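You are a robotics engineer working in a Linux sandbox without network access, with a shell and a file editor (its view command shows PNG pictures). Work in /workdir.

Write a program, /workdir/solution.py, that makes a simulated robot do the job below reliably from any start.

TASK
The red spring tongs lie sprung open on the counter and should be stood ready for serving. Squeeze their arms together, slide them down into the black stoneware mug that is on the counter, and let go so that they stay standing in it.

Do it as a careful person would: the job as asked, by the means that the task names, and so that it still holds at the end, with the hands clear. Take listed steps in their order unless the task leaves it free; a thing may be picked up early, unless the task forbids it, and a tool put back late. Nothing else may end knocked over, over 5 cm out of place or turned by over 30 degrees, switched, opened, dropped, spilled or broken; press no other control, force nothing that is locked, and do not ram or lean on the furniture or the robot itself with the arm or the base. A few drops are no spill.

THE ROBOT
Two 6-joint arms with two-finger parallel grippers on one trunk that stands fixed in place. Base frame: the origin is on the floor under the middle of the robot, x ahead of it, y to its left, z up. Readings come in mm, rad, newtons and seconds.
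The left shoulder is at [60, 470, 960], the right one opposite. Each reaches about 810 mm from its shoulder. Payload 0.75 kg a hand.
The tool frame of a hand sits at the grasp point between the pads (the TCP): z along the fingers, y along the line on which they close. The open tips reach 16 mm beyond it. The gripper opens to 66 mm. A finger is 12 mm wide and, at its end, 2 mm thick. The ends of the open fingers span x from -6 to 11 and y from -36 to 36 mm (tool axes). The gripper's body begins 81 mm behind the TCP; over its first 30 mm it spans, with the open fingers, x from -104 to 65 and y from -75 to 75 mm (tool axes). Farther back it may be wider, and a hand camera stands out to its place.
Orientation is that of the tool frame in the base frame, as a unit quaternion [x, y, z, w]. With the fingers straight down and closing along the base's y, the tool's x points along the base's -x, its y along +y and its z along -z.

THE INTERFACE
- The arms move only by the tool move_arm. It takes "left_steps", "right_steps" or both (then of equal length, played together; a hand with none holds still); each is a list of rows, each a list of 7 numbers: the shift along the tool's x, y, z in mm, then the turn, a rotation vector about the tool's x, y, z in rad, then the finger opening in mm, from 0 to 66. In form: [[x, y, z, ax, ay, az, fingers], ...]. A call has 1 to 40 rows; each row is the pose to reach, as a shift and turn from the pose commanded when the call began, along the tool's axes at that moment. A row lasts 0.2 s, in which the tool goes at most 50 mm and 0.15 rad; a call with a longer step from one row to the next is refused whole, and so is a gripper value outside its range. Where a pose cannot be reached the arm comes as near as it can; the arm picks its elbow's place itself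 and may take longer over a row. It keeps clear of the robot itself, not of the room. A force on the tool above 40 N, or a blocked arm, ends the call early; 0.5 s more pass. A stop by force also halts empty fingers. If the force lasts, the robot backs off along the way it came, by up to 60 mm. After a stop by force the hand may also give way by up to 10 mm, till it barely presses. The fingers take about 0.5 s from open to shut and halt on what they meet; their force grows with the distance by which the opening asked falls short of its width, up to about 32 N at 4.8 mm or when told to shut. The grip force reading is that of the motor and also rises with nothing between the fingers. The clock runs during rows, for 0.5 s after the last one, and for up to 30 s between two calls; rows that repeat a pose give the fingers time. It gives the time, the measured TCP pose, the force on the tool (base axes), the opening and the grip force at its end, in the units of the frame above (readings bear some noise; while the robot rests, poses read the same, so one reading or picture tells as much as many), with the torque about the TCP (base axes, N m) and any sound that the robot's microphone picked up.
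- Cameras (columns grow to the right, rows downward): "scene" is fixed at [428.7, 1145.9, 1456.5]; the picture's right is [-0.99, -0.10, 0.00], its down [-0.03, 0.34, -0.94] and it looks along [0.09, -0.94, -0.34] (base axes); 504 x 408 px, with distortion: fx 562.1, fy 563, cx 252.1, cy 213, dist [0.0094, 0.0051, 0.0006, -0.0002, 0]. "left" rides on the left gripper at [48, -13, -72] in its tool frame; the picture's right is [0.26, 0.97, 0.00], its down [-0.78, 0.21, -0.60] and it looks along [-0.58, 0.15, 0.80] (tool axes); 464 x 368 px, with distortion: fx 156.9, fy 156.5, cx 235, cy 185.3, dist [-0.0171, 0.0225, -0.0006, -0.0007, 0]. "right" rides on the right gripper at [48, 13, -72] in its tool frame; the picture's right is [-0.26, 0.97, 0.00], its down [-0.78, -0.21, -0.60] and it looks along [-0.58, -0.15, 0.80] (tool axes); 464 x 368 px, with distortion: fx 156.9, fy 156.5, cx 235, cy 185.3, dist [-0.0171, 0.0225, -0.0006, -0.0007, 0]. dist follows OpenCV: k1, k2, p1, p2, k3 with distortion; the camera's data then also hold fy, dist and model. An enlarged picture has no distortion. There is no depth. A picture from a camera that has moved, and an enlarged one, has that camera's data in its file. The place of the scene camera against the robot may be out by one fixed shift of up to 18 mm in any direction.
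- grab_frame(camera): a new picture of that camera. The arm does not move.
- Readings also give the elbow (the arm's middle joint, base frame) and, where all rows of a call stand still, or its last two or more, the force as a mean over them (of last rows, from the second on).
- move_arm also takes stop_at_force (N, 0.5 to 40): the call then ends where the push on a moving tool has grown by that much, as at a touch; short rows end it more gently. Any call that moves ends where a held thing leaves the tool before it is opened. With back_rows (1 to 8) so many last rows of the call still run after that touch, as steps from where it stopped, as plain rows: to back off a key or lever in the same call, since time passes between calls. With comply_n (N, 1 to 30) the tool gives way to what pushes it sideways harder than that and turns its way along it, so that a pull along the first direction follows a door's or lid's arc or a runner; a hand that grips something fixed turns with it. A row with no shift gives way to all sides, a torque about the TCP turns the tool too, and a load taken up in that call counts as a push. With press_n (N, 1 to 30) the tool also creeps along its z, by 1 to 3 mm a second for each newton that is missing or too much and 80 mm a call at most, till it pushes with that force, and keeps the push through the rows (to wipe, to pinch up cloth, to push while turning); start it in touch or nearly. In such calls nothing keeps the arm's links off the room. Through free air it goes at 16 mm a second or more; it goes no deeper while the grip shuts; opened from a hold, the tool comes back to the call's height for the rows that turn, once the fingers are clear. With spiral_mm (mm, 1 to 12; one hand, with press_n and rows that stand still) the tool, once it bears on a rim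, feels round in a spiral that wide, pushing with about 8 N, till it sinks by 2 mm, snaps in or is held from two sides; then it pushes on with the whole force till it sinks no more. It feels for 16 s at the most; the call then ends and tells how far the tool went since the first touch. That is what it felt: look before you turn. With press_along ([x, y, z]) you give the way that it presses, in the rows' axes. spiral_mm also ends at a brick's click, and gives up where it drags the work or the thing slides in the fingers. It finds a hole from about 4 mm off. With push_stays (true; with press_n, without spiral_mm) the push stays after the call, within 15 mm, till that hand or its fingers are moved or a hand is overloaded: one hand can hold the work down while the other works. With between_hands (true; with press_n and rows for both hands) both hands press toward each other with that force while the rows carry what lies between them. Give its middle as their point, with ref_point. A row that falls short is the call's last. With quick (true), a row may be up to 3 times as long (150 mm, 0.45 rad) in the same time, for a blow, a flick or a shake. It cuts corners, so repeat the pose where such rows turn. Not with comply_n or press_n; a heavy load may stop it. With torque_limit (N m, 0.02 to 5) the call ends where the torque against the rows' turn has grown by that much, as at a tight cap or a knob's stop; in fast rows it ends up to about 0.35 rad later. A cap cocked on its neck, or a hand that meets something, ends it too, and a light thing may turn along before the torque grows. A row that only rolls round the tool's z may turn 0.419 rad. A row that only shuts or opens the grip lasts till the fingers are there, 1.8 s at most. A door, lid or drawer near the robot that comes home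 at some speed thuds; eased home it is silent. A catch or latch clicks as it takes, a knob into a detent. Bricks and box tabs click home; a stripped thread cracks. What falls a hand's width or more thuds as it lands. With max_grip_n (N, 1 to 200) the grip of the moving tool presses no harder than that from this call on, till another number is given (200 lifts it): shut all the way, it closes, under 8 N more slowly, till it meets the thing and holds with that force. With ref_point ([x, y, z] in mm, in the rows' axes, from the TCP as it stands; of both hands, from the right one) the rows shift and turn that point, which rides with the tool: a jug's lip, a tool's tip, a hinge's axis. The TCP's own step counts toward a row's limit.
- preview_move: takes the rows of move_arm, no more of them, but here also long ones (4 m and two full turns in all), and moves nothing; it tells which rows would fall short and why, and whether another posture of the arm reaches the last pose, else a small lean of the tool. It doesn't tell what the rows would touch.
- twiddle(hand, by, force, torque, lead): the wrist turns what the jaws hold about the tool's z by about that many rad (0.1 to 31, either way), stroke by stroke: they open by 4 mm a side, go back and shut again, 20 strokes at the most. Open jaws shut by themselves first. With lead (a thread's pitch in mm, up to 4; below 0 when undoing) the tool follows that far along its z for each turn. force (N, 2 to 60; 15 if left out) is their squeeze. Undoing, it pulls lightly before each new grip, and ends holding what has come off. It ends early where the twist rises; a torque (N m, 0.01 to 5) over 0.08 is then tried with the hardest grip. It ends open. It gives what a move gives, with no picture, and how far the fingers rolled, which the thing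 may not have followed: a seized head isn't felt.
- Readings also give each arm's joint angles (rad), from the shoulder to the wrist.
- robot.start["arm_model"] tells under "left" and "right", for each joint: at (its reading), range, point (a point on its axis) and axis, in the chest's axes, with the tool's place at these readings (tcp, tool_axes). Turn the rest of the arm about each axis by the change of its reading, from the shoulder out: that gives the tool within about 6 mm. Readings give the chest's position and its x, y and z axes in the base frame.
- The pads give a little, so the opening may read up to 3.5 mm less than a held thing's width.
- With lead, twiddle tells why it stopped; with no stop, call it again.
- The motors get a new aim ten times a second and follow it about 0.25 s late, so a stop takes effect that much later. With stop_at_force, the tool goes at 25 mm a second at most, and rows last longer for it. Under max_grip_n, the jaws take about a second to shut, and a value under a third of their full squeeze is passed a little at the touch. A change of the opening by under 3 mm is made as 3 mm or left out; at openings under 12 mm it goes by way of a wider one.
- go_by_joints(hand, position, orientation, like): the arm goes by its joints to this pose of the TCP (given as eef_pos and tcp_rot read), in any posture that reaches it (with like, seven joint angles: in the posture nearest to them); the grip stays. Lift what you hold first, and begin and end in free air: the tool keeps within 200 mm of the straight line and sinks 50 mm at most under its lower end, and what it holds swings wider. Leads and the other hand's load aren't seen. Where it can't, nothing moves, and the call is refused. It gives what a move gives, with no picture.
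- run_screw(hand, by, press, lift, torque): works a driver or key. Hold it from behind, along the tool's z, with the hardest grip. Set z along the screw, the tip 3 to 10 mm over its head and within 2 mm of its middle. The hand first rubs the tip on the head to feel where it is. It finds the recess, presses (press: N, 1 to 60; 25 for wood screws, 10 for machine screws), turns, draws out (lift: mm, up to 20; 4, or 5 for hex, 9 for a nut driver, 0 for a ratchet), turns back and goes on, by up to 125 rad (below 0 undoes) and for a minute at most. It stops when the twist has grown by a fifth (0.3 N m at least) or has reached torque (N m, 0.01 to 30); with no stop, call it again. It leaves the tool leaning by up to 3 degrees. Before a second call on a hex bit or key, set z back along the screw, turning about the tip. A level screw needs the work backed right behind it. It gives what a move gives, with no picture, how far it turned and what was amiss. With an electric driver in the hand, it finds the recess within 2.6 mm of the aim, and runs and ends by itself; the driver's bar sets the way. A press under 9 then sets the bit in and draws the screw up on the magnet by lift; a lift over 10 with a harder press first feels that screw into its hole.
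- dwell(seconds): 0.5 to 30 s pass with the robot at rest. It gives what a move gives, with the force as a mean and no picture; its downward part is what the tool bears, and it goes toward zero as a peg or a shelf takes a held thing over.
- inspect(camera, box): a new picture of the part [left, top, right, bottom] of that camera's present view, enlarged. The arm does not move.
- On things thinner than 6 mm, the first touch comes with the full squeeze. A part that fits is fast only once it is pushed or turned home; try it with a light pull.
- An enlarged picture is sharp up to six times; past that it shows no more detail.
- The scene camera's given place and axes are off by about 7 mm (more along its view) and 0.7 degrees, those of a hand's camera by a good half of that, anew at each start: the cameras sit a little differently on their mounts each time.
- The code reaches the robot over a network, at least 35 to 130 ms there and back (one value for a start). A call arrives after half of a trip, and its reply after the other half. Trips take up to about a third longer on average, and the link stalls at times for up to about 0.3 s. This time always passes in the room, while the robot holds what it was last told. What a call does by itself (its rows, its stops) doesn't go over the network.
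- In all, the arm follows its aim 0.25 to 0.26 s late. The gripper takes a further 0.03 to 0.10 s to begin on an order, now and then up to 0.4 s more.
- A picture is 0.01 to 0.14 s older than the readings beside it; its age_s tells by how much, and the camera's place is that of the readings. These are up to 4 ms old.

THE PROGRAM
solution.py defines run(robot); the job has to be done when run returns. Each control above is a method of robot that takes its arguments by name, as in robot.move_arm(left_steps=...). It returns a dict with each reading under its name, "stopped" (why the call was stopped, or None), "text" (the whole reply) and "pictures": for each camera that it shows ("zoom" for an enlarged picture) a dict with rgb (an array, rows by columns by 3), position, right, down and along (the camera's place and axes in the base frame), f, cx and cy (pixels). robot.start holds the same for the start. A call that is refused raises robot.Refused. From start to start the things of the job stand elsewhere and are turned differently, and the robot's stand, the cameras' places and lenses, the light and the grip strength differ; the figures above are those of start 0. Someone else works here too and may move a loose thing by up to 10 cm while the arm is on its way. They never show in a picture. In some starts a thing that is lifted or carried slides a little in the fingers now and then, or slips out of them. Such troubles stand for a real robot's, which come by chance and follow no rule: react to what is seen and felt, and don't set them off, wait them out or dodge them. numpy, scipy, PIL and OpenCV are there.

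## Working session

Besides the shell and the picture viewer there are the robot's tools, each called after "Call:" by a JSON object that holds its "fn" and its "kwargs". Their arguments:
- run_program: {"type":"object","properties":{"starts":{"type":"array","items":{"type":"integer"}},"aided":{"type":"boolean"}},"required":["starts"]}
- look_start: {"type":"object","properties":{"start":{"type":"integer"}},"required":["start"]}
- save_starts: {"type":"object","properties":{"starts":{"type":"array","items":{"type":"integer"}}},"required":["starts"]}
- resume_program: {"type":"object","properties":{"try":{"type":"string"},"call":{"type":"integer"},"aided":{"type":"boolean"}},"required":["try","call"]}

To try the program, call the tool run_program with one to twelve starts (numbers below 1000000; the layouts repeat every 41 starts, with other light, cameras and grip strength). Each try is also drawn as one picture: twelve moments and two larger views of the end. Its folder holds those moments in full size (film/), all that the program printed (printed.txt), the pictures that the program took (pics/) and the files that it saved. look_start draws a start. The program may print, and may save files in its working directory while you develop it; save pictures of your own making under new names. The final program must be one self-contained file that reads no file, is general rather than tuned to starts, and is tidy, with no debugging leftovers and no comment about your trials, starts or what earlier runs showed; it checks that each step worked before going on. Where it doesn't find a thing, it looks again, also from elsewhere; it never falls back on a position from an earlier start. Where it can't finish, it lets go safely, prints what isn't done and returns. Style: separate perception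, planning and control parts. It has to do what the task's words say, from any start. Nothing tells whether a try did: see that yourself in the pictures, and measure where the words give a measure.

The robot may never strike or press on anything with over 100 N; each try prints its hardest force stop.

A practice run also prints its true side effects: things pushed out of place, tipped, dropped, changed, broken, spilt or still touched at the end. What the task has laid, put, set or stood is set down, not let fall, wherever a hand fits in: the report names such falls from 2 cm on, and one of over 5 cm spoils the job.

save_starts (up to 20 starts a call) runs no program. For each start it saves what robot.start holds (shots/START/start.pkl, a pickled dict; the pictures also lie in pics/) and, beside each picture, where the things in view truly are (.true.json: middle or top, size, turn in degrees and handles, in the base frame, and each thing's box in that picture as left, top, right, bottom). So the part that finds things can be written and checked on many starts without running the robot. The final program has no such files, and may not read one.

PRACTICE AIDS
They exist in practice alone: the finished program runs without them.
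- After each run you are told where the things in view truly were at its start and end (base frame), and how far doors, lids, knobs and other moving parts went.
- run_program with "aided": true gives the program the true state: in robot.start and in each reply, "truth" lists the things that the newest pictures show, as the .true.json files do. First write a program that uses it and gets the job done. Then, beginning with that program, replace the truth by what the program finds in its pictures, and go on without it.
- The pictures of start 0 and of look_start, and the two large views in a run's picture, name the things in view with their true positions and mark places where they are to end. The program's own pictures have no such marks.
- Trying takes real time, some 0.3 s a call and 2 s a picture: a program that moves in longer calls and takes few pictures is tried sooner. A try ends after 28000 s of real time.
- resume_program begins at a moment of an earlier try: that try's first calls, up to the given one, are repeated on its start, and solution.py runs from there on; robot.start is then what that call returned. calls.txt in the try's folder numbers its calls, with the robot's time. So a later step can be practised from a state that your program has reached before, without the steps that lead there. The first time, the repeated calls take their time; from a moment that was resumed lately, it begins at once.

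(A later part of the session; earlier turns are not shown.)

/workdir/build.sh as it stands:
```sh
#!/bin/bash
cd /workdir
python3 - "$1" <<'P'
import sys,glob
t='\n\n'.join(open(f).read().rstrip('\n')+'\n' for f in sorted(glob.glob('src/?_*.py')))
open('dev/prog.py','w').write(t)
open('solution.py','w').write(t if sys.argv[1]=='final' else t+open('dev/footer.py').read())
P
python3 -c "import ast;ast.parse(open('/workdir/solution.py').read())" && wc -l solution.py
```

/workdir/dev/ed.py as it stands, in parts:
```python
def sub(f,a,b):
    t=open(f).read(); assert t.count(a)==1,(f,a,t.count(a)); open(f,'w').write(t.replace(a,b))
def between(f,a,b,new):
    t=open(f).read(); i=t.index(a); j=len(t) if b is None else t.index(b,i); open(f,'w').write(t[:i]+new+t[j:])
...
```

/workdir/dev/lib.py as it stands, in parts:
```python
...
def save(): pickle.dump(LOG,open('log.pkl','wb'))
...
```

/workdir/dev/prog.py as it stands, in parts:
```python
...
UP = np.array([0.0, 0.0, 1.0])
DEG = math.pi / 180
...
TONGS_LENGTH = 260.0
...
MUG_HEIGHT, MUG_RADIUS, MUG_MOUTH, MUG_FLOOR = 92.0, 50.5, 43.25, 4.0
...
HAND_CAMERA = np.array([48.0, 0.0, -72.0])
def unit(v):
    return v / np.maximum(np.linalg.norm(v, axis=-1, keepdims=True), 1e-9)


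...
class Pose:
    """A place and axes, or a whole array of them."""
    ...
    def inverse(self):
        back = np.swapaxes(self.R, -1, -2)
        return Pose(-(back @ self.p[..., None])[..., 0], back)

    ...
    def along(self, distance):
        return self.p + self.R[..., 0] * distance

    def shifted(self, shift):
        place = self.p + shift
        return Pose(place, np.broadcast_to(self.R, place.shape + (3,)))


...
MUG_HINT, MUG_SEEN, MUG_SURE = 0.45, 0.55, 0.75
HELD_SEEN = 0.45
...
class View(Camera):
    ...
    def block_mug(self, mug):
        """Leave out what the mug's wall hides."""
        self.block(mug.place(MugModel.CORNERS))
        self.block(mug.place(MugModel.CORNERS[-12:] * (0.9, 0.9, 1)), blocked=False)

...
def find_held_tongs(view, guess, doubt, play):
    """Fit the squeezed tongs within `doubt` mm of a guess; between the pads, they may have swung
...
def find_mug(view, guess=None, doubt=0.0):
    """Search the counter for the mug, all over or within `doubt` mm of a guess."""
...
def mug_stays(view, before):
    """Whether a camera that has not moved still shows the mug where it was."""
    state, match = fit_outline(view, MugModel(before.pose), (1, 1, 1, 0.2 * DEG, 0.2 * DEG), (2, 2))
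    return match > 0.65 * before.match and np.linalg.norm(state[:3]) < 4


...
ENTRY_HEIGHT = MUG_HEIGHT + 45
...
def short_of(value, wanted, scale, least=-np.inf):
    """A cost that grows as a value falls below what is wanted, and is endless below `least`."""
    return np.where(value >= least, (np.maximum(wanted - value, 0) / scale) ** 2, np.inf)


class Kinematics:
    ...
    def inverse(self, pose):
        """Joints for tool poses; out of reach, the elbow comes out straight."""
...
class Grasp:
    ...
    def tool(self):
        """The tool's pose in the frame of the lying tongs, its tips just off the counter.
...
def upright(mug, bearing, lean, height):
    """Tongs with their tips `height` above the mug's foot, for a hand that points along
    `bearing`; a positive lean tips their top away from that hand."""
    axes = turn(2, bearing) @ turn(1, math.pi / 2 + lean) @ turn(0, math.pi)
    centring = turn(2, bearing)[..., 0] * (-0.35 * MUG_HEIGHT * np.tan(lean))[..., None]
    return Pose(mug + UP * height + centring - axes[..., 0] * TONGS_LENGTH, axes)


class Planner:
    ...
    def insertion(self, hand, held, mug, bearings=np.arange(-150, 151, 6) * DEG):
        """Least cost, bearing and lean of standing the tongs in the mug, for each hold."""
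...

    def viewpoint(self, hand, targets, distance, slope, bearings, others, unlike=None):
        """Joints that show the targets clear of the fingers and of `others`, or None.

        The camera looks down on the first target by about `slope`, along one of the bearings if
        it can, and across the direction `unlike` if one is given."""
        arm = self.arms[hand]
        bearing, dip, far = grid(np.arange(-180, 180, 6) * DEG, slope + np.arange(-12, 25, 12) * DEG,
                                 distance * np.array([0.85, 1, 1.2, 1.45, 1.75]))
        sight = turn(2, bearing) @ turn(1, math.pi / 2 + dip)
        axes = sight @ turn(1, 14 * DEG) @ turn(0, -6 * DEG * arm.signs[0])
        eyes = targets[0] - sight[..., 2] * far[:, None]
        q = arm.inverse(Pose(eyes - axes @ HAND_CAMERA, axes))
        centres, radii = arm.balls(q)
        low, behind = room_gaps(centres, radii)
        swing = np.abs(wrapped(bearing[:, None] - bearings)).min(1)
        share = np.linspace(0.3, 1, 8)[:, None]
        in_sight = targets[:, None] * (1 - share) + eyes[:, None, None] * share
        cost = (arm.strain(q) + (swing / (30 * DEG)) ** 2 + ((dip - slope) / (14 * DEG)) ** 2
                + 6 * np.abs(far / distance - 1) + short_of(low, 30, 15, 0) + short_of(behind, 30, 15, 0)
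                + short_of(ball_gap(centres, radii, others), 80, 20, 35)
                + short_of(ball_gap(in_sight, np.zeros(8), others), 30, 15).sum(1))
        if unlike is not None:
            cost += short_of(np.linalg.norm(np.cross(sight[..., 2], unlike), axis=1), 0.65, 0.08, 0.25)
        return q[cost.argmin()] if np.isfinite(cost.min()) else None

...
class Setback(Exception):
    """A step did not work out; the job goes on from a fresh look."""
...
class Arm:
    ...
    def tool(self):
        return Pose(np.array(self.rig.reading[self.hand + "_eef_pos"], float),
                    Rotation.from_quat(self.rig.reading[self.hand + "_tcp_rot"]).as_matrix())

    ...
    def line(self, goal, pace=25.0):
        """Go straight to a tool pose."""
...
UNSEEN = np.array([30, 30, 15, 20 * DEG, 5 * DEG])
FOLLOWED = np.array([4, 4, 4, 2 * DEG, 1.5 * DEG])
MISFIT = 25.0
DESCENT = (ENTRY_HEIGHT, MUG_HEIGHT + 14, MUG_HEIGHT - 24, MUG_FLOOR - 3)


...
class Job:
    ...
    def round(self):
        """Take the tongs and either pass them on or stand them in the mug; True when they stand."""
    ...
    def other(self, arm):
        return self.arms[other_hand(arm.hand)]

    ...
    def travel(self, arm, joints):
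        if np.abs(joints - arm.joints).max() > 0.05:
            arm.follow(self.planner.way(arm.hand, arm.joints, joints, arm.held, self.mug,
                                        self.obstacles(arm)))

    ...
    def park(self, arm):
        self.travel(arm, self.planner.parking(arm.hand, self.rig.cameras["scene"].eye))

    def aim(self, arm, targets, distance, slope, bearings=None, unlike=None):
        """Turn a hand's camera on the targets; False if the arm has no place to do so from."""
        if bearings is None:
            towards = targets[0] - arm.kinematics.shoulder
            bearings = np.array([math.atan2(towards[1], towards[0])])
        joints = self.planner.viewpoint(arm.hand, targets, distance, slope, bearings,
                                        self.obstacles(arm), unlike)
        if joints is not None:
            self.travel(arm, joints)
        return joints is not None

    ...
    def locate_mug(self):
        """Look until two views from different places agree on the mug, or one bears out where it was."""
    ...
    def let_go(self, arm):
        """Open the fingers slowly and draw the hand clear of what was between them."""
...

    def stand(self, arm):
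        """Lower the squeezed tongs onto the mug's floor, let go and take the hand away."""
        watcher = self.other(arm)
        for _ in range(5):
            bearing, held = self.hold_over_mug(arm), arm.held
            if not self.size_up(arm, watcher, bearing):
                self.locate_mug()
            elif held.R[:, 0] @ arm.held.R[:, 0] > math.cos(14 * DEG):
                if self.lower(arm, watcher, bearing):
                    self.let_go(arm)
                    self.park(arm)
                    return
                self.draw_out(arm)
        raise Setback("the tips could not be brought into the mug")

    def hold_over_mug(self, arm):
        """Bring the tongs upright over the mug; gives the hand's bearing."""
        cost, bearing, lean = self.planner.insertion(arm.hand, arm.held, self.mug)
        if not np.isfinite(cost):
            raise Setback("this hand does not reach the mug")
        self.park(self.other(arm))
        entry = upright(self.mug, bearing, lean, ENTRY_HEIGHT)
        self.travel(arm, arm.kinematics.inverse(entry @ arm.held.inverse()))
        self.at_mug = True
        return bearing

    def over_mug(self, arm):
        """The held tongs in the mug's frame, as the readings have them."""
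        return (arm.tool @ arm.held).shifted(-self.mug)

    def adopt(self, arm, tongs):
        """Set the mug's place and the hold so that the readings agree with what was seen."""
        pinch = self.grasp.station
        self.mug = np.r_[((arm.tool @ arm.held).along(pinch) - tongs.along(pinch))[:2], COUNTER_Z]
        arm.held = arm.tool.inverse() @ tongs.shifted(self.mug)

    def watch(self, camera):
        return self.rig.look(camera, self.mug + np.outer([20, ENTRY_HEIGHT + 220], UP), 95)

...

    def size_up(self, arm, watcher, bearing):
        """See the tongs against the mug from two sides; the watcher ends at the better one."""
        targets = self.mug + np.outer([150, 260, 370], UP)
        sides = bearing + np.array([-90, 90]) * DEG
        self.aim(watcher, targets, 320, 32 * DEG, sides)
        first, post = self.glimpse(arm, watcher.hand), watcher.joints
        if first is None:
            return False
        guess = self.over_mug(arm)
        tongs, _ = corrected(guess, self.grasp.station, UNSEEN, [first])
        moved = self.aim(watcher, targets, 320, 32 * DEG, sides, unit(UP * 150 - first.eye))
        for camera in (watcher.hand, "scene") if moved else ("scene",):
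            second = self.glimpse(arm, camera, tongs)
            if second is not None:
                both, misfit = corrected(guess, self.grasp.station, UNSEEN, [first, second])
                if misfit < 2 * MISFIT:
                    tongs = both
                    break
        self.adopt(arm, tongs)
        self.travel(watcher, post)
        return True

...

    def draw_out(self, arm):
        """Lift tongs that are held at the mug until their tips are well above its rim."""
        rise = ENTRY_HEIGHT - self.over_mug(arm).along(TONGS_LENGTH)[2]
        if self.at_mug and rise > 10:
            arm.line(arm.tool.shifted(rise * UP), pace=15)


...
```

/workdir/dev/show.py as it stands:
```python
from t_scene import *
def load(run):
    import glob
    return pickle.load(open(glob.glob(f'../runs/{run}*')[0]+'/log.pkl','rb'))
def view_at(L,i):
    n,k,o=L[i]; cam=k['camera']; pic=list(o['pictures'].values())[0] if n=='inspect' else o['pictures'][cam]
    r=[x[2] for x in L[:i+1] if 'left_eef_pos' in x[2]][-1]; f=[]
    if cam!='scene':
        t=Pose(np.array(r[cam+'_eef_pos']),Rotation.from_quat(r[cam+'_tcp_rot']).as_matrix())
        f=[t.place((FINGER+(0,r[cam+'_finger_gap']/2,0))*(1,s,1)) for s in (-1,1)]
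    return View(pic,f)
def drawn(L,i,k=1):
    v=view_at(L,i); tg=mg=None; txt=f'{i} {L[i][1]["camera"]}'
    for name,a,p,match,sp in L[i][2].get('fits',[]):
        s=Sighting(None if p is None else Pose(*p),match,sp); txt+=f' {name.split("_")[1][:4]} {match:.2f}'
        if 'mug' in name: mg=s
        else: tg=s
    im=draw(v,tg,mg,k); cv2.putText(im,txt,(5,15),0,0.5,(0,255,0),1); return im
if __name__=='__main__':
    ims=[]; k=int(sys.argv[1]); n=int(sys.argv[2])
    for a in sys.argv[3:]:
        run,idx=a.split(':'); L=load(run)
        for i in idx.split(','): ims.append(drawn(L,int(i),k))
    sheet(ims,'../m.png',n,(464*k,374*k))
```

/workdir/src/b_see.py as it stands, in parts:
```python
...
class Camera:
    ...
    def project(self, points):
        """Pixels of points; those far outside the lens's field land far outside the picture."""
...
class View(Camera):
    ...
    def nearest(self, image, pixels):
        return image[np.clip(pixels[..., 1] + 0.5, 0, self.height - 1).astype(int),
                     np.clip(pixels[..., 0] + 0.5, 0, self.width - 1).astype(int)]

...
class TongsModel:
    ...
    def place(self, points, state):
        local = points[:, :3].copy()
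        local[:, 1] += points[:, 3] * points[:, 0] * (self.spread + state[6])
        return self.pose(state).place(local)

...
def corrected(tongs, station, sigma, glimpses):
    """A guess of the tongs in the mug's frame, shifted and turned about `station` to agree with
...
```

```bash
cd /workdir/dev; python3 show.py 1 3 012_start21:33,42,44 012_start4:27,36,38 && python3 -c "
from PIL import Image
im=Image.open('../m.png'); im.resize((int(im.width*1.3),int(im.height*1.3)),Image.LANCZOS).save('../m.png')"
```

```text
(no output)
```

View /workdir/m.png

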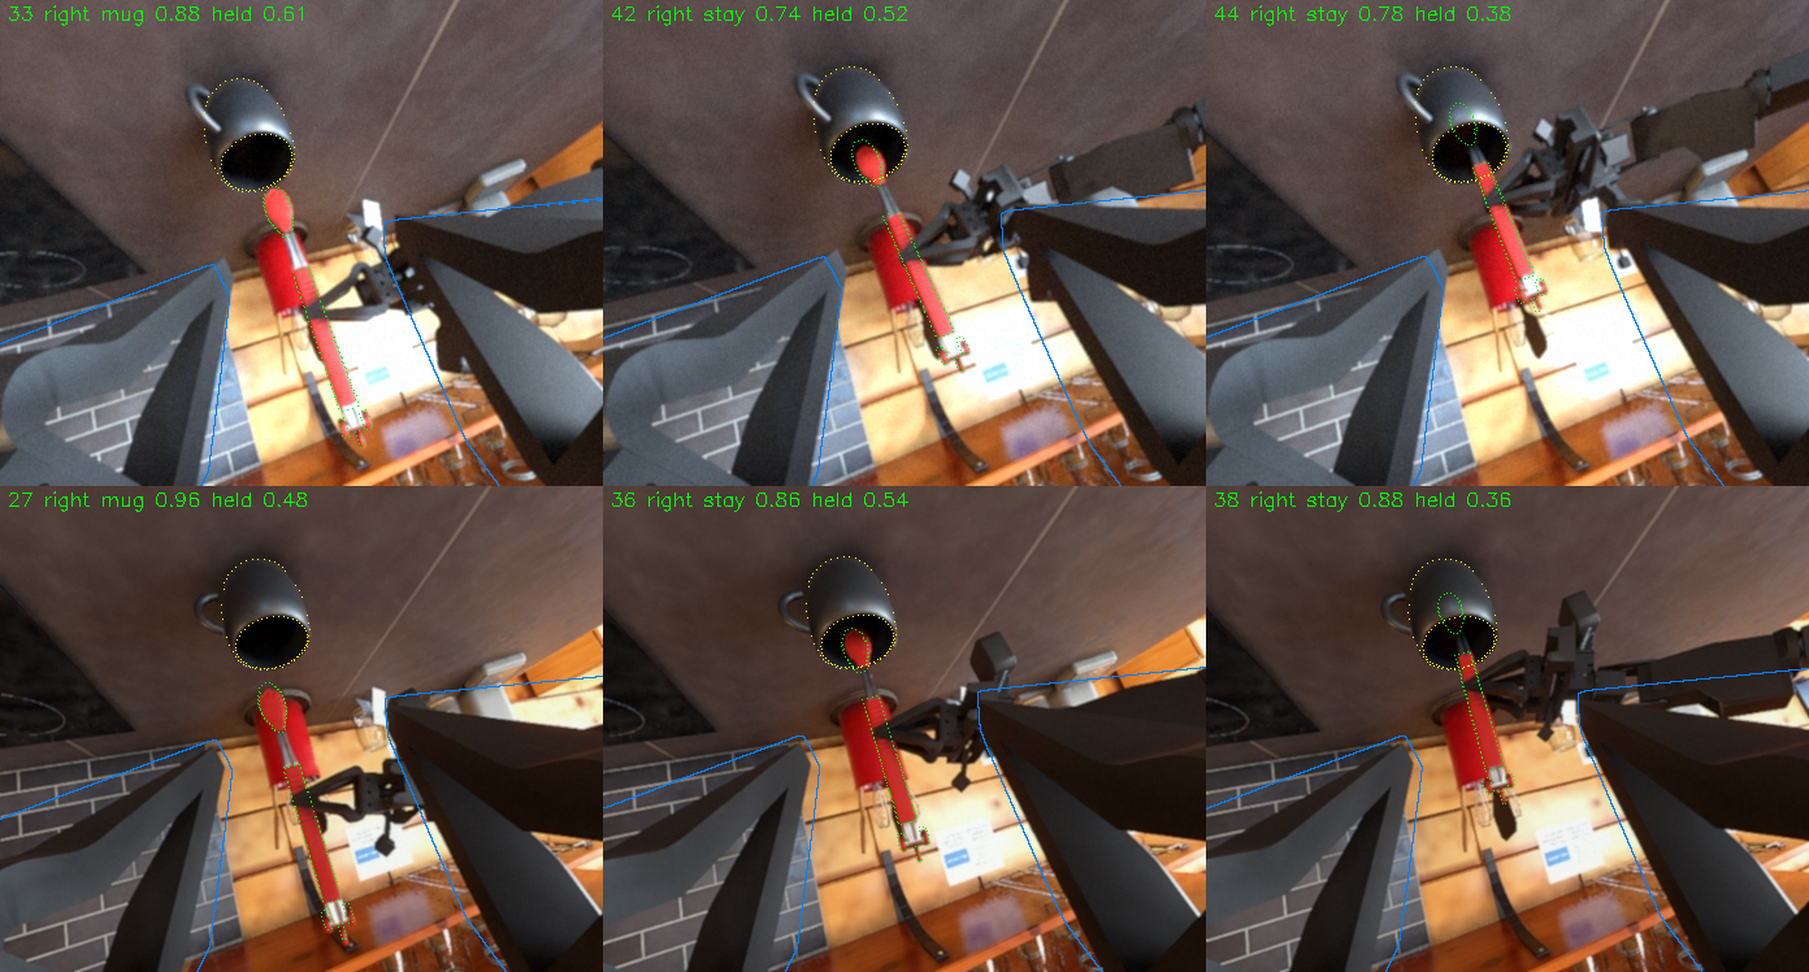

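```bash
cd /workdir; cp -r src src_bak3; cat dev/ed.py; python3 - <<'P'
import sys; sys.path.insert(0,'/workdir/dev')
from ed import *
between(B,'@dataclass(frozen=True)\nclass Glimpse:','def corrected(','''@dataclass(frozen=True)
class Glimpse:
    """The held tongs and the camera's place, both in the mug's own frame; `clutter` is the share
    of the tongs' way down that has something red behind it."""
    tongs: Pose
    eye: np.ndarray
    clutter: float

    @classmethod
    def of(cls, view, mug, tongs):
        way = tongs.along(np.linspace(100, TONGS_LENGTH + 30, 20)[:, None])
        beside = 22 * unit(np.cross(tongs.R[:, 0], way - view.eye))
        red = np.maximum(*(view.nearest(view.red, view.project(way + s * beside)) for s in (-1, 1)))
        return cls(mug.inverse() @ tongs, mug.inverse().place([view.eye])[0], float(red.mean()))


''')
P
grep -n "class Glimpse" -A22 src/b_see.py | tail -10; cat dev/t_held2.py
```

```text
def sub(f,a,b):
    t=open(f).read(); assert t.count(a)==1,(f,a,t.count(a)); open(f,'w').write(t.replace(a,b))
def between(f,a,b,new):
    t=open(f).read(); i=t.index(a); j=len(t) if b is None else t.index(b,i); open(f,'w').write(t[:i]+new+t[j:])
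A,B,C,D,E=['/workdir/src/'+n+'.py' for n in ('a_head','b_see','c_plan','d_control','e_job')]
F='/workdir/dev/footer.py'
511-
512-
513-def corrected(tongs, station, sigma, glimpses):
514-    """A guess of the tongs in the mug's frame, shifted and turned about `station` to agree with
515-    the glimpses' lines of sight; `sigma` tells how far each may be off. Also gives the misfit."""
516-    ends = [(0, 0, 0), (TONGS_LENGTH, 0, 0)]
517-
518-    def pose(state):
519-        return swung(tongs, station, np.r_[0, state[3:] * sigma[3:]]).shifted(state[:3] * sigma[:3])
520-
from show import *
import glob
E=[];ims=[]
for run in sys.argv[1:]:
    L=load(run); out=''
    for i,(n,k,o) in enumerate(L):
        f=[x for x in o.get('fits',[]) if 'held' in x[0]]
        if not f or k['camera']=='scene' or f[0][2] is None: continue
        v=view_at(L,i); g=Pose(*f[0][1][0]); mf=[x for x in o['fits'] if 'mug' in x[0]][0]; m=Pose(*mf[2])
        if (m.inverse()@g).along(260)[2]<92: v.block_mug(m)
        s=find_held_tongs(v,g,*f[0][1][1:]); old=Pose(*f[0][2])
        if s.pose is None: out+=f' {i}:none'; continue
        foot={t['name']:t for t in o['truth']}['tongs']['foot_top_z'][0]-920
        ray=unit(g.along(130)-v.eye); dep=lambda p:(p.along(130)-g.along(130))@ray
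        z=lambda p:(m.inverse()@p).along(260)[2]-foot
        lat=lambda p:np.linalg.norm(np.cross(p.along(260)-g.along(260),unit(g.along(260)-v.eye)))
        if f[0][1][1]<20: E.append([f[0][3],s.match,dep(old),dep(s.pose),lat(old),lat(s.pose),z(old),z(s.pose)])
        if f[0][1][1]<20 and lat(s.pose)>7:
            im=draw(v,s,None); cv2.putText(im,f'{run[-6:]} {i} {s.match:.2f}',(5,15),0,0.5,(0,255,0),1); ims.append(im)
        out+=f' {i}:{dep(old):.0f}/{dep(s.pose):.0f}'
    print(run,out)
E=np.array(E); print('mean',E.mean(0).round(2)); print('std',E.std(0).round(2)); print('max',np.abs(E).max(0).round(2), 'min match',E[:,1].min())
if ims: sheet(ims[:12],'../m.png',4,(464,374))
```

```bash
cd /workdir; ./build.sh dev; cat > dev/t_clutter.py <<'P'
from show import *
import glob,os
for d in sorted(glob.glob('../runs/01[12]_*')):
    run=os.path.basename(d); L=pickle.load(open(d+'/log.pkl','rb')); out=''; n=0
    for i,(nm,k,o) in enumerate(L):
        f=[x for x in o.get('fits',[]) if 'held' in x[0]]
        if not f or f[0][2] is None: continue
        if f[0][1][1]>20:
            v=view_at(L,i); m=Pose(*[x for x in o['fits'] if 'mug' in x[0]][0][2])
            g=Glimpse.of(v,m,Pose(*f[0][2])); out+=f' |{k["camera"][0]} c{g.clutter:.2f} m{f[0][3]:.2f}'; n+=1
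            if n>2: break
        else: out+=f' {f[0][3]:.2f}'
    print(run,out)
P
cd dev; python3 t_clutter.py
```

```text
1632 solution.py
011_start0  |l c0.00 m0.69 |l c0.00 m0.55 0.73 0.68 0.77 0.78
011_start10  |l c0.00 m0.79 |l c0.00 m0.76 0.81 0.70 0.73 0.71 |l c0.00 m0.69
011_start11  |l c0.15 m0.62 |l c0.00 m0.60 0.70 0.67 0.58 0.70
011_start5  |l c0.00 m0.76 |l c0.00 m0.62 |l c0.00 m0.67
011_start8  |l c0.00 m0.65 |l c0.15 m0.75 0.60 0.64 0.73 0.65 0.75 |l c0.00 m0.68
011_start9  |l c0.05 m0.65 |l c0.00 m0.57 0.53 0.63 0.55 0.66
012_start12  |l c0.00 m0.78 |l c0.00 m0.73 0.80 0.76 0.75 0.70 0.69 0.71 0.69 0.74 0.71
012_start19  |r c0.00 m0.76 |r c0.70 m0.50 0.78 0.75 0.68 0.62
012_start2  |r c0.45 m0.61 |r c0.00 m0.75 0.56 0.54 0.44 |r c0.50 m0.55
012_start21  |r c0.45 m0.61 |r c0.00 m0.66 0.55 0.64 0.52 0.38 |r c0.40 m0.51
012_start27  |r c0.00 m0.82 |r c0.00 m0.67 0.85 0.84 0.75 0.69
012_start28  |r c0.50 m0.71 |r c0.00 m0.66 0.66 0.66 0.61 0.39 |r c0.45 m0.75
012_start4  |r c0.45 m0.48 |r c0.00 m0.74 0.53 0.59 0.54 0.36 |r c0.50 m0.64
012_start9  |l c0.15 m0.48 |l c0.00 m0.53 0.49 0.62 0.53 0.31 |l c0.10 m0.55
```

```bash
cd /workdir; for s in 12 9; do echo == $s; grep -E "corrected|lower|plan|touch|stand|follow" runs/012_start$s/events.txt | awk -F'[][]' '$2>=24' | sed -E 's/dir \[[^]]*\]//; s/sp -?0\.[0-9]+//; s/find_held_tongs/held/; s/ q \[[^]]*\]//' | cut -c1-170; done
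```

```text
== 12
[24] follow left [ 375.  -30. 1045.] err [ 0.5  1.9 -0.3] F10 gap 66.0 t48.3
[25] follow left [ 294.  472. 1185.] err [-6.3  2.1  5.5] F15 gap 66.0 t54.2
[27] plan right s105 p0 r0 f1 relay False
[28] follow right [ 348. -102. 1058.] err [ 1.2  2.4 -3.5] F21 gap 66.0 t62.6
[29] plan right s105 p0 r0 f1 relay False
[30] follow right [391. -71. 994.] err [-0.1  1.  -0.4] F24 gap 66.0 t65.8
[32] follow right [390. -73. 966.] err [-0.8  0.  -4.1] F14 gap 66.0 t67.5
[34] follow right [389. -74. 945.] err [ 0.3 -0.1 -3. ] F26 gap 66.0 t69.1
[37] touch_down [389. -74. 937.] F[10. 13.  9.] t73.9
[39] follow right [ 378.  -87. 1032.] err [  1.    2.2 -13.1] F9 gap 11.2 t78.0
[40] follow right [ 693. -172. 1212.] err [ 1.8 -4.6  0.9] F5 gap 11.2 t85.2
[41] follow left [ 494.   17. 1197.] err [ 5.3 -1.  -3.8] F30 gap 66.0 t90.8
[42] corrected tips [  3.  -3. 134.] -> [  7.   6. 128.] spin [-0.  4. -1.] misfit 0.3 from [[7.0, 6.0, 128.0]] true foot 130.0 tilt 97
[43] follow left [ 514.  240. 1260.] err [ 1.2  1.1 -1.2] F11 gap 66.0 t94.8
[44] corrected tips [  3.  -3. 134.] -> [  6.   8. 127.] spin [-0.  4. -1.] misfit 1.7 from [[7.0, 6.0, 128.0], [-1.0, 22.0, 132.0]] true foot 129.0 tilt 97
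[45] follow left [ 496.   15. 1198.] err [ 0.7 -2.2  1. ] F10 gap 66.0 t98.7
[46] follow right [ 690. -171. 1212.] err [ 0.6  2.3 -4.9] F9 gap 11.2 t100.6
[47] corrected tips [  2.   5. 132.] -> [  2.   5. 131.] spin [-0. -0. -0.] misfit 0.1 from [[1.0, 5.0, 132.0]] true foot 134.0 tilt 96
[48] follow right [ 690. -173. 1187.] err [-0.1  0.4  0.7] F28 gap 11.2 t102.8
[49] corrected tips [  3.   5. 107.] -> [  5.   6. 108.] spin [-0.  0.  0.] misfit 0.2 from [[1.0, 9.0, 110.0]] true foot 111.0 tilt 97
[50] follow right [ 689. -174. 1151.] err [-0.4 -0.3  3.3] F14 gap 11.2 t105.3
[51] corrected tips [ 4.  3. 71.] -> [ 4.  6. 72.] spin [-0.  0. -0.] misfit 0.6 from [[-4.0, 13.0, 78.0]] true foot 76.0 tilt 97
[52] follow right [ 687. -174. 1092.] err [-2.1  0.5 11. ] F5 gap 11.2 t108.2
[53] corrected tips [ 3.  4. 12.] -> [-7. 22.  6.] spin [ 0.  1. -3.] misfit 23.8 from [[-22.0, 37.0, 17.0]] true foot 19.0 tilt 98
[54] follow right [ 694. -184. 1088.] err [ 0.3 -1.4 -0.4] F22 gap 11.2 t110.2
[55] corrected tips [2. 2. 1.] -> [ 9. -7.  8.] spin [ 0. -0.  2.] misfit 9.2 from [[9.0, -7.0, 12.0]] true foot 15.0 tilt 95
[56] follow right [ 690. -177. 1081.] err [-1.   1.8  0.5] F4 gap 11.2 t112.3
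[57] corrected tips [3. 5. 2.] -> [-3. 13. -1.] spin [-0.  0. -2.] misfit 5.9 from [[-14.0, 22.0, 7.0]] true foot 8.0 tilt 96
[58] follow right [ 695. -184. 1082.] err [ 1.2 -0.9 -1.1] F22 gap 11.2 t114.3
[59] corrected tips [ 3.  3. -0.] -> [ 9. -5.  6.] spin [-0. -0.  2.] misfit 6.5 from [[10.0, -6.0, 8.0]] true foot 10.0 tilt 96
[60] follow right [ 690. -178. 1076.] err [-1.2  1.1 -1.4] F6 gap 11.2 t116.3
[61] corrected tips [ 2.  4. -0.] -> [10. -5.  5.] spin [-0. -0.  2.] misfit 9.4 from [[18.0, -13.0, 2.0]] true foot 4.0 tilt 96
[62] follow right [ 688. -176. 1076.] err [ 1.2 -1.6  4.3] F8 gap 11.2 t118.2
[63] corrected tips [6. 3. 6.] -> [6. 2. 5.] spin [ 0. -0.  0.] misfit 0.3 from [[9.0, -1.0, 1.0]] true foot 4.0 tilt 97
[63] lower True tips [6. 2. 5.]
[65] follow right [ 611. -259. 1112.] err [ 0.2 -2.1 -0.9] F18 gap 66.0 t126.4
[66] follow right [ 295. -470. 1187.] err [-5.5 -0.2  7.3] F6 gap 66.0 t133.1
[67] find_standing_tongs scene in [ 658. -184. 1098.]  sp 0.095 err [ 1.  1. 11.] 0.3s
[68] follow left [ 293.  473. 1188.] err [-6.8  3.   8. ] F14 gap 66.0 t139.3
== 9
[24] follow right [431. -54. 940.] err [ 0.3  2.3 -0.9] F10 gap 66.0 t35.5
[27] touch_down [432. -54. 936.] F[11.  7. 18.] t39.9
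[29] follow right [ 404.  -88. 1032.] err [  3.7  -3.6 -13.4] F11 gap 10.9 t43.8
[30] follow right [ 544. -274. 1202.] err [-3.5 -0.6  3.1] F7 gap 10.9 t51.5
[31] follow left [ 437.   56. 1223.] err [ 7.5 -3.  -5.8] F27 gap 66.0 t57.0
[32] corrected tips [ -5.   3. 139.] -> [-22. -10. 136.] spin [ -0. -10.  -1.] misfit 1.6 from [[-22.0, -10.0, 137.0]] true foot 135.0 tilt 81
[33] follow left [ 306.  -15. 1229.] err [1.5 1.2 0.7] F25 gap 66.0 t60.3
[34] corrected tips [ -5.   3. 139.] -> [-21. -12. 136.] spin [-0. -6.  1.] misfit 3.7 from [[-22.0, -10.0, 137.0], [-22.0, -11.0, 137.0]] true foot 135.0 tilt 81
[35] follow left [ 437.   57. 1220.] err [ 0.5  0.3 -3. ] F14 gap 66.0 t63.7
[36] follow right [ 547. -251. 1206.] err [-1.1  0.3  3.5] F25 gap 10.9 t65.4
[37] corrected tips [ -3.   3. 141.] -> [ -2.   1. 140.] spin [-0.  0. -0.] misfit 1.7 from [[1.0, -7.0, 137.0]] true foot 141.0 tilt 87
[38] follow right [ 549. -248. 1170.] err [ 0.8  1.5 -2.8] F17 gap 10.9 t67.4
[39] corrected tips [ -1.   3. 103.] -> [ -1.   3. 104.] spin [ 0.  0. -0.] misfit 0.2 from [[-0.0, 1.0, 103.0]] true foot 104.0 tilt 87
[40] follow right [ 550. -252. 1138.] err [ 1.1 -2.3  3.1] F9 gap 10.9 t69.5
[41] corrected tips [ 0. -1. 71.] -> [-0. -1. 71.] spin [ 0.  0. -0.] misfit 0.5 from [[1.0, -6.0, 69.0]] true foot 71.0 tilt 87
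[42] follow right [ 550. -249. 1070.] err [-0.5 -0.2  2.7] F7 gap 10.9 t72.2
[43] lower False tips [-2.  1.  4.]
[44] follow right [ 552. -251. 1199.] err [ 2.8 -2.  -4.7] F22 gap 10.9 t75.4
[45] follow left [ 294.  470. 1186.] err [-5.7  0.5  5.9] F14 gap 66.0 t80.8
[46] follow right [ 551. -246. 1202.] err [ 0.5  2.7 -1.5] F25 gap 10.9 t82.9
[47] follow left [ 439.   83. 1220.] err [ 6.2  0.1 -8.3] F24 gap 66.0 t88.2
[48] corrected tips [ -2.   4. 135.] -> [ -3.   8. 135.] spin [-0. -1. -1.] misfit 0.2 from [[-6.0, 17.0, 138.0]] true foot 136.0 tilt 87
[49] follow left [ 309.    6. 1228.] err [ 0.5 -1.2 -0.6] F24 gap 66.0 t91.8
[50] corrected tips [ -2.   4. 135.] -> [ -4.   9. 133.] spin [-0. -0. -0.] misfit 3.3 from [[-6.0, 17.0, 138.0], [-24.0, 30.0, 142.0]] true foot 137.0 tilt 87
[51] follow left [ 436.   85. 1219.] err [-2.2  2.2 -1.3] F15 gap 66.0 t95.4
[52] follow right [ 552. -255. 1206.] err [ 0.4 -0.8  0. ] F25 gap 10.9 t96.6
[53] corrected tips [ -2.   1. 137.] -> [ -1.   0. 138.] spin [-0.  0. -0.] misfit 0.9 from [[-7.0, 17.0, 145.0]] true foot 141.0 tilt 87
[54] follow right [ 551. -253. 1175.] err [-0.6  0.3  1.3] F21 gap 10.9 t98.6
[55] corrected tips [ -2.   3. 107.] -> [ -2.   2. 108.] spin [0. 0. 0.] misfit 0.1 from [[-1.0, -1.0, 107.0]] true foot 109.0 tilt 87
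[56] follow right [ 551. -253. 1137.] err [-0.4 -0.1  1.9] F6 gap 10.9 t100.9
[57] corrected tips [-2.  2. 70.] -> [-3.  2. 69.] spin [ 0. -0. -0.] misfit 0.3 from [[-5.0, 9.0, 72.0]] true foot 71.0 tilt 87
[58] follow right [ 554. -256. 1070.] err [ 2.1 -2.5  0.9] F9 gap 10.9 t103.4
[59] corrected tips [ 1. -2.  2.] -> [ 2. -6.  4.] spin [-0.  1.  0.] misfit 1.2 from [[3.0, -10.0, 3.0]] true foot 3.0 tilt 87
[59] lower True tips [ 2. -6.  4.]
[61] follow right [ 422. -180. 1124.] err [-2.2  0.9  1.6] F8 gap 66.0 t110.7
[63] follow right [ 296. -470. 1185.] err [-4.   0.5  4.8] F7 gap 66.0 t120.4
[64] find_standing_tongs scene in [ 550. -263. 1103.]  sp 0.077 err [-9.  1. 10.] 0.2s
[65] follow left [ 296.  470. 1184.] err [-3.9 -0.5  3.7] F14 gap 66.0 t126.1
```

```bash
cd /workdir; python3 - <<'P'
import sys; sys.path.insert(0,'/workdir/dev')
from ed import *
sub(C,'''    def viewpoint(self, hand, targets, distance, slope, bearings, others, unlike=None):''','''    def viewpoint(self, hand, targets, distance, slope, bearings, others, unlike):''')
sub(C,'''it can, and across the direction `unlike` if one is given."""''','''it can, and across each of the directions `unlike`."""''')
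sub(C,'''        if unlike is not None:
            cost += short_of(np.linalg.norm(np.cross(sight[..., 2], unlike), axis=1), 0.65, 0.08, 0.25)
''','''        for direction in unlike:
            cost += short_of(np.linalg.norm(np.cross(sight[..., 2], direction), axis=1), 0.65, 0.08, 0.25)
''')
sub(E,'bearings=None, unlike=None):','bearings=None, unlike=()):')
sub(E,'''MISFIT = 25.0
DESCENT = (ENTRY_HEIGHT, MUG_HEIGHT + 14, MUG_HEIGHT - 24, MUG_FLOOR - 3)
''','''MISFIT, CLUTTER = 25.0, 0.2
DESCENT = (ENTRY_HEIGHT, MUG_HEIGHT + 14, MUG_HEIGHT - 24)
''')
between(E,'    def stand(self, arm):','    def hold_over_mug','''    def stand(self, arm):
        """Lower the squeezed tongs onto the mug's floor, let go and take the hand away."""
        for _ in range(5):
            bearing, held = self.hold_over_mug(arm), arm.held
            camera = self.size_up(arm, bearing)
            if camera is None:
                self.locate_mug()
            elif held.R[:, 0] @ arm.held.R[:, 0] > math.cos(14 * DEG):
                if self.lower(arm, camera, bearing):
                    self.let_go(arm)
                    self.park(arm)
                    return
                self.draw_out(arm)
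        raise Setback("the tips could not be brought into the mug")

''')
between(E,'    def size_up(self','    def draw_out','''    def sides(self, watcher, bearing):
        """Cameras on the room over the mug: the watcher's from side after side, then the fixed one."""
        targets, sights = self.mug + np.outer([150, 260, 370], UP), []
        bearings = bearing + np.array([-90, 90]) * DEG
        while len(sights) < 3 and self.aim(watcher, targets, 320, 32 * DEG, bearings, sights):
            sights.append(unit(targets[0] - watcher.tool.place([HAND_CAMERA])[0]))
            yield watcher.hand
        yield "scene"

    def size_up(self, arm, bearing):
        """See the held tongs against the mug from at least two sides if that can be done.
        Gives the camera that is left watching them, or None if they were not seen."""
        watcher, tongs, glimpses, posts = self.other(arm), None, [], []
        for camera in self.sides(watcher, bearing):
            glimpse = self.glimpse(arm, camera, tongs)
            if glimpse is None:
                continue
            fitted, misfit = corrected(self.over_mug(arm), self.grasp.station, UNSEEN,
                                       [*glimpses, glimpse])
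            if misfit < 2 * MISFIT:
                tongs = fitted
                glimpses.append(glimpse)
                posts.append((max(glimpse.clutter, CLUTTER), camera, watcher.joints))
                if len(posts) > 1 and min(g.clutter for g in glimpses) <= CLUTTER:
                    break
        if not posts:
            return None
        self.adopt(arm, tongs)
        _, camera, joints = min(posts, key=lambda post: post[0])
        self.travel(watcher, joints)
        return camera

    def lower(self, arm, camera, bearing):
        """Go down step by step while the tips stay over the mug's middle and the mug stays put."""
        cost, bearing, lean = self.planner.insertion(arm.hand, arm.held, self.mug,
                                                     bearing + np.arange(-12, 13, 6) * DEG)
        if not np.isfinite(cost):
            return False
        heights, mug = list(DESCENT), None
        for _ in range(8):
            wanted = upright(np.zeros(3), bearing, lean, heights[0])
            arm.line(wanted.shifted(self.mug) @ arm.held.inverse(), pace=12)
            view = self.watch(camera)
            mug = mug or find_mug(view, self.mug, 100)
            if mug.match < MUG_SEEN or not mug_stays(view, mug):
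                return False
            if heights[0] < MUG_HEIGHT:
                view.block_mug(mug.pose)
            seen = find_held_tongs(view, mug.pose @ self.over_mug(arm), 18, 6 * DEG)
            if seen.match < HELD_SEEN:
                return False
            tongs, misfit = corrected(self.over_mug(arm), self.grasp.station, FOLLOWED,
                                      [Glimpse.of(view, mug.pose, seen.pose)])
            if misfit > MISFIT:
                return False
            self.adopt(arm, tongs)
            miss = tongs.along(TONGS_LENGTH) - wanted.along(TONGS_LENGTH)
            if np.linalg.norm(miss[:2]) < 10 and miss[2] < 14:
                heights.pop(0)
            if not heights:
                bottom = upright(self.mug, bearing, lean, MUG_FLOOR - 4)
                return self.sink(arm, bottom @ arm.held.inverse()) and mug_stays(self.watch(camera), mug)
        return False

    def sink(self, arm, tool):
        """Go the rest of the way down, where the tips are out of sight; False if the hand is held up."""
        for _ in range(2):
            arm.line(tool, pace=12)
            if arm.tool.p[2] < tool.p[2] + 5:
                break
        return arm.tool.p[2] < tool.p[2] + 15

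''')
P
./build.sh dev
```

```text
1651 solution.py
```

Call:
{"fn": "run_program", "kwargs": {"starts": [2,21,4,13,14,15,16,17,18,20], "aided": true}}

```text
start 2: the program ran to its end; ended at 114 s after 61 calls; force stops 0; side effects: none; picture: runs/013_start2/film.png
truly, at the start (base frame, mm): tongs middle [615.0, 273.0, 935.0], turned -123.0 degrees; fat mug top [547.0, -75.0, 924.0], turned -79.0 degrees; stoneware mug middle [550.0, -92.0, 966.0], turned -79.0 degrees
truly, at the end (base frame, mm): tongs middle [522.0, -31.0, 1052.0], turned -71.0 degrees; fat mug top [547.0, -75.0, 924.0], turned -79.0 degrees; left front burner knob middle [480.0, -675.0, 935.0], turned to 0.0 degrees (shut 0.0, open 240.0); left back burner knob middle [590.0, -675.0, 935.0], turned to 0.0 degrees (shut 0.0, open 240.0); right front burner knob middle [480.0, -785.0, 935.0], turned to 0.0 degrees (shut 0.0, open 240.0)
truly, parts that move: left front burner knob turns from 0 (shut) to 240 (open) degrees: 0 at the start, 0 to 0 on the way, 0 at the end; left back burner knob turns from 0 (shut) to 240 (open) degrees: 0 at the start, 0 to 0 on the way, 0 at the end; right front burner knob turns from 0 (shut) to 240 (open) degrees: 0 at the start, 0 to 0 on the way, 0 at the end; top cutlery drawer slides from 0 (shut) to 420 (open) mm: 0 at the start, 0 to 0 on the way, 0 at the end; coffee drawer slides from 0 (shut) to 420 (open) mm: 0 at the start, 0 to 0 on the way, 0 at the end
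Starting over: the tongs moved away from under the hand.
Done: the tongs stand in the mug.

start 21: the program ran to its end; ended at 89 s after 48 calls; force stops 0; side effects: none; picture: runs/013_start21/film.png
truly, at the start (base frame, mm): tongs middle [491.0, 159.0, 935.0], turned 152.0 degrees; stoneware mug middle [460.0, -108.0, 966.0], turned -135.0 degrees
truly, at the end (base frame, mm): tongs middle [464.0, -50.0, 1057.0], turned -93.0 degrees; fat mug top [472.0, -96.0, 924.0], turned -135.0 degrees; left front burner knob middle [430.0, -775.0, 935.0], turned to 0.0 degrees (shut 0.0, open 240.0)
truly, parts that move: left front burner knob turns from 0 (shut) to 240 (open) degrees: 0 at the start, 0 to 0 on the way, 0 at the end; top cutlery drawer slides from 0 (shut) to 420 (open) mm: 0 at the start, 0 to 0 on the way, 0 at the end; coffee drawer slides from 0 (shut) to 420 (open) mm: 0 at the start, 0 to 0 on the way, 0 at the end
Done: the tongs stand in the mug.

start 4: the program ran to its end; ended at 77 s after 43 calls; force stops 0; side effects: none; picture: runs/013_start4/film.png
truly, at the start (base frame, mm): tongs middle [607.0, 283.0, 935.0], turned -26.0 degrees; fat mug top [508.0, 5.0, 924.0], turned -98.0 degrees; stoneware mug middle [506.0, -12.0, 966.0], turned -98.0 degrees
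truly, at the end (base frame, mm): tongs middle [473.0, 8.0, 1060.0], turned -9.0 degrees; fat mug top [508.0, 5.0, 924.0], turned -98.0 degrees; left front burner knob middle [430.0, -675.0, 935.0], turned to 0.0 degrees (shut 0.0, open 240.0); left back burner knob middle [540.0, -675.0, 935.0], turned to 0.0 degrees (shut 0.0, open 240.0); right front burner knob middle [430.0, -785.0, 935.0], turned to 0.0 degrees (shut 0.0, open 240.0)
truly, parts that move: left front burner knob turns from 0 (shut) to 240 (open) degrees: 0 at the start, 0 to 0 on the way, 0 at the end; left back burner knob turns from 0 (shut) to 240 (open) degrees: 0 at the start, 0 to 0 on the way, 0 at the end; right front burner knob turns from 0 (shut) to 240 (open) degrees: 0 at the start, 0 to 0 on the way, 0 at the end; top cutlery drawer slides from 0 (shut) to 420 (open) mm: 0 at the start, 0 to 0 on the way, 0 at the end; coffee drawer slides from 0 (shut) to 420 (open) mm: 0 at the start, 0 to 0 on the way, 0 at the end; pod drawer slides from 0 (shut) to 85 (open) mm: 0 at the start, 0 to 0 on the way, 0 at the end
Done: the tongs stand in the mug.

start 13: the program ran to its end; ended at 86 s after 40 calls; force stops 0; side effects: none; picture: runs/013_start13/film.png
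truly, at the start (base frame, mm): tongs middle [447.0, 99.0, 935.0], turned 40.0 degrees; stoneware mug middle [426.0, -156.0, 966.0], turned -75.0 degrees
truly, at the end (base frame, mm): tongs middle [426.0, -132.0, 1064.0], turned -92.0 degrees; fat mug top [422.0, -140.0, 924.0], turned -75.0 degrees; left front burner knob middle [430.0, -725.0, 935.0], turned to 0.0 degrees (shut 0.0, open 240.0); right front burner knob middle [430.0, -835.0, 935.0], turned to 0.0 degrees (shut 0.0, open 240.0); left back burner knob middle [540.0, -725.0, 935.0], turned to 0.0 degrees (shut 0.0, open 240.0); right back burner knob middle [540.0, -835.0, 935.0], turned to 0.0 degrees (shut 0.0, open 240.0)
truly, parts that move: top cutlery drawer slides from 0 (shut) to 420 (open) mm: 0 at the start, 0 to 0 on the way, 0 at the end; left back burner knob turns from 0 (shut) to 240 (open) degrees: 0 at the start, 0 to 0 on the way, 0 at the end; right back burner knob turns from 0 (shut) to 240 (open) degrees: 0 at the start, 0 to 0 on the way, 0 at the end; left front burner knob turns from 0 (shut) to 240 (open) degrees: 0 at the start, 0 to 0 on the way, 0 at the end; right front burner knob turns from 0 (shut) to 240 (open) degrees: 0 at the start, 0 to 0 on the way, 0 at the end
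Done: the tongs stand in the mug.

start 14: the program ran to its end; ended at 70 s after 37 calls; force stops 0; side effects: none; picture: runs/013_start14/film.png
truly, at the start (base frame, mm): tongs middle [486.0, 300.0, 935.0], turned 28.0 degrees; fat mug top [470.0, -121.0, 924.0], turned -134.0 degrees; stoneware mug middle [458.0, -133.0, 966.0], turned -134.0 degrees
truly, at the end (base frame, mm): tongs middle [448.0, -77.0, 1059.0], turned -79.0 degrees; fat mug top [470.0, -121.0, 924.0], turned -134.0 degrees; left front burner knob middle [480.0, -675.0, 935.0], turned to 0.0 degrees (shut 0.0, open 240.0); left back burner knob middle [590.0, -675.0, 935.0], turned to 0.0 degrees (shut 0.0, open 240.0); stoneware mug middle [458.0, -133.0, 966.0], turned -134.0 degrees; right front burner knob middle [480.0, -785.0, 935.0], turned to 0.0 degrees (shut 0.0, open 240.0)
truly, parts that move: left front burner knob turns from 0 (shut) to 240 (open) degrees: 0 at the start, 0 to 0 on the way, 0 at the end; left back burner knob turns from 0 (shut) to 240 (open) degrees: 0 at the start, 0 to 0 on the way, 0 at the end; right front burner knob turns from 0 (shut) to 240 (open) degrees: 0 at the start, 0 to 0 on the way, 0 at the end; top cutlery drawer slides from 0 (shut) to 420 (open) mm: 0 at the start, 0 to 0 on the way, 0 at the end; coffee drawer slides from 0 (shut) to 420 (open) mm: 0 at the start, 0 to 0 on the way, 0 at the end
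Done: the tongs stand in the mug.

start 15: the program ran to its end; ended at 136 s after 66 calls; force stops 0; side effects: none; picture: runs/013_start15/film.png
truly, at the start (base frame, mm): tongs middle [485.0, 85.0, 935.0], turned -120.0 degrees; fat mug top [598.0, -184.0, 924.0], turned -119.0 degrees; stoneware mug middle [590.0, -199.0, 966.0], turned -119.0 degrees; pod drawer middle [744.0, 593.0, 1194.0], slid to 0.0 (shut 0.0, open 85.0); coffee drawer middle [536.0, 503.0, 747.0], slid to 0.0 (shut 0.0, open 420.0)
truly, at the end (base frame, mm): tongs middle [598.0, -191.0, 1060.0], turned 71.0 degrees; fat mug top [598.0, -184.0, 924.0], turned -119.0 degrees; stoneware mug middle [590.0, -199.0, 966.0], turned -119.0 degrees
truly, parts that move: pod drawer slides from 0 (shut) to 85 (open) mm: 0 at the start, 0 to 0 on the way, 0 at the end; coffee drawer slides from 0 (shut) to 420 (open) mm: 0 at the start, 0 to 0 on the way, 0 at the end; top cutlery drawer slides from 0 (shut) to 420 (open) mm: 0 at the start, 0 to 0 on the way, 0 at the end
Done: the tongs stand in the mug.

start 16: the program ran to its end; ended at 142 s after 64 calls; force stops 0; side effects: none; picture: runs/013_start16/film.png
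truly, at the start (base frame, mm): tongs middle [605.0, 211.0, 935.0], turned -103.0 degrees; stoneware mug middle [516.0, -178.0, 966.0], turned -8.0 degrees; coffee drawer middle [536.0, 602.0, 747.0], slid to 0.0 (shut 0.0, open 420.0); pod drawer middle [744.0, 693.0, 1194.0], slid to 0.0 (shut 0.0, open 85.0)
truly, at the end (base frame, mm): tongs middle [544.0, -193.0, 1054.0], turned 168.0 degrees; fat mug top [499.0, -175.0, 924.0], turned -8.0 degrees; left front burner knob middle [430.0, -725.0, 935.0], turned to 0.0 degrees (shut 0.0, open 240.0); right front burner knob middle [430.0, -835.0, 935.0], turned to 0.0 degrees (shut 0.0, open 240.0); left back burner knob middle [540.0, -725.0, 935.0], turned to 0.0 degrees (shut 0.0, open 240.0); right back burner knob middle [540.0, -835.0, 935.0], turned to 0.0 degrees (shut 0.0, open 240.0)
truly, parts that move: coffee drawer slides from 0 (shut) to 420 (open) mm: 0 at the start, 0 to 0 on the way, 0 at the end; pod drawer slides from 0 (shut) to 85 (open) mm: 0 at the start, 0 to 0 on the way, 0 at the end; left front burner knob turns from 0 (shut) to 240 (open) degrees: 0 at the start, 0 to 0 on the way, 0 at the end; right front burner knob turns from 0 (shut) to 240 (open) degrees: 0 at the start, 0 to 0 on the way, 0 at the end; top cutlery drawer slides from 0 (shut) to 420 (open) mm: 0 at the start, 0 to 0 on the way, 0 at the end; left back burner knob turns from 0 (shut) to 240 (open) degrees: 0 at the start, 0 to 0 on the way, 0 at the end; right back burner knob turns from 0 (shut) to 240 (open) degrees: 0 at the start, 0 to 0 on the way, 0 at the end
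Done: the tongs stand in the mug.

start 17: the program ran to its end; ended at 76 s after 36 calls; force stops 0; side effects: none; picture: runs/013_start17/film.png
truly, at the start (base frame, mm): tongs middle [554.0, 275.0, 935.0], turned 110.0 degrees; stoneware mug middle [587.0, -43.0, 966.0], turned -5.0 degrees
truly, at the end (base frame, mm): tongs middle [522.0, -32.0, 1053.0], turned -22.0 degrees; fat mug top [570.0, -41.0, 924.0], turned -5.0 degrees; left front burner knob middle [430.0, -725.0, 935.0], turned to 0.0 degrees (shut 0.0, open 240.0)
truly, parts that move: left front burner knob turns from 0 (shut) to 240 (open) degrees: 0 at the start, 0 to 0 on the way, 0 at the end; coffee drawer slides from 0 (shut) to 420 (open) mm: 0 at the start, 0 to 0 on the way, 0 at the end; top cutlery drawer slides from 0 (shut) to 420 (open) mm: 0 at the start, 0 to 0 on the way, 0 at the end
Done: the tongs stand in the mug.

start 18: the program ran to its end; ended at 146 s after 70 calls; force stops 0; side effects: none; picture: runs/013_start18/film.png
truly, at the start (base frame, mm): tongs middle [420.0, 128.0, 935.0], turned 71.0 degrees; stoneware mug middle [526.0, -206.0, 966.0], turned -127.0 degrees; tent card middle [654.0, 215.0, 968.0], turned -118.0 degrees
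truly, at the end (base frame, mm): tongs middle [537.0, -193.0, 1062.0], turned -129.0 degrees; fat mug top [536.0, -192.0, 924.0], turned -126.0 degrees; stoneware mug middle [526.0, -206.0, 966.0], turned -126.0 degrees
truly, parts that move: top cutlery drawer slides from 0 (shut) to 420 (open) mm: 0 at the start, 0 to 0 on the way, 0 at the end
Starting over: the tongs moved away from under the hand.
Done: the tongs stand in the mug.

start 20: the program ran to its end; ended at 72 s after 38 calls; force stops 0; side effects: none; picture: runs/013_start20/film.png
truly, at the start (base frame, mm): tongs middle [492.0, 139.0, 935.0], turned -172.0 degrees; stoneware mug middle [497.0, -142.0, 966.0], turned -49.0 degrees
truly, at the end (base frame, mm): tongs middle [440.0, -129.0, 1056.0], turned -15.0 degrees; fat mug top [486.0, -129.0, 924.0], turned -49.0 degrees; left front burner knob middle [480.0, -725.0, 935.0], turned to 0.0 degrees (shut 0.0, open 240.0); stoneware mug middle [497.0, -142.0, 966.0], turned -49.0 degrees
truly, parts that move: top cutlery drawer slides from 0 (shut) to 420 (open) mm: 0 at the start, 0 to 0 on the way, 0 at the end; left front burner knob turns from 0 (shut) to 240 (open) degrees: 0 at the start, 0 to 0 on the way, 0 at the end
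Done: the tongs stand in the mug.
```

```bash
cd /workdir/dev; cat > t_final.py <<'P'
from show import *
import glob,os
for d in sorted(sum([glob.glob('../runs/'+a+'*') for a in sys.argv[1:]],[])):
    L=pickle.load(open(d+'/log.pkl','rb'))
    seq=[(i,t) for i,(n,k,o) in enumerate(L) for t in o.get('truth',[]) if t['name']=='tongs']
    mugs=[t for i,(n,k,o) in enumerate(L) for t in o.get('truth',[]) if t['name']=='fat mug']
    held=[(i,t) for i,t in seq if min(L[i][2].get('left_finger_gap',66),L[i][2].get('right_finger_gap',66))<22 or L[i][0]=='inspect' and any('held' in f[0] or 'stays' in f[0] for f in L[i][2].get('fits',[]))]
    i,t=seq[-1]; j,h=held[-1]
    ax=lambda t:unit(np.array(t['middle'])-t['handles'][0])
    m=np.array(mugs[-1]['top'])
    f=lambda t:f"lean {np.degrees(np.arccos(-ax(t)[2])):.0f} tilt {t['tilt']} foot {t['foot_top_z'][0]-920} mid {(np.array(t['middle'])-m).round()}"
    print(os.path.basename(d),'held:',f(h),'| end:',f(t))
print(t)
P
python3 t_final.py 011 012 013
```

```text
Traceback (most recent call last):
  File "/workdir/dev/t_final.py", line 12, in <module>
    print(os.path.basename(d),'held:',f(h),'| end:',f(t))
                                      ~^^^
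  File "/workdir/dev/t_final.py", line 11, in <lambda>
    f=lambda t:f"lean {np.degrees(np.arccos(-ax(t)[2])):.0f} tilt {t['tilt']} foot {t['foot_top_z'][0]-920} mid {(np.array(t['middle'])-m).round()}"
                                             ~~^^^
  File "/workdir/dev/t_final.py", line 9, in <lambda>
    ax=lambda t:unit(np.array(t['middle'])-t['handles'][0])
                              ~^^^^^^^^^^
KeyError: 'middle'
```

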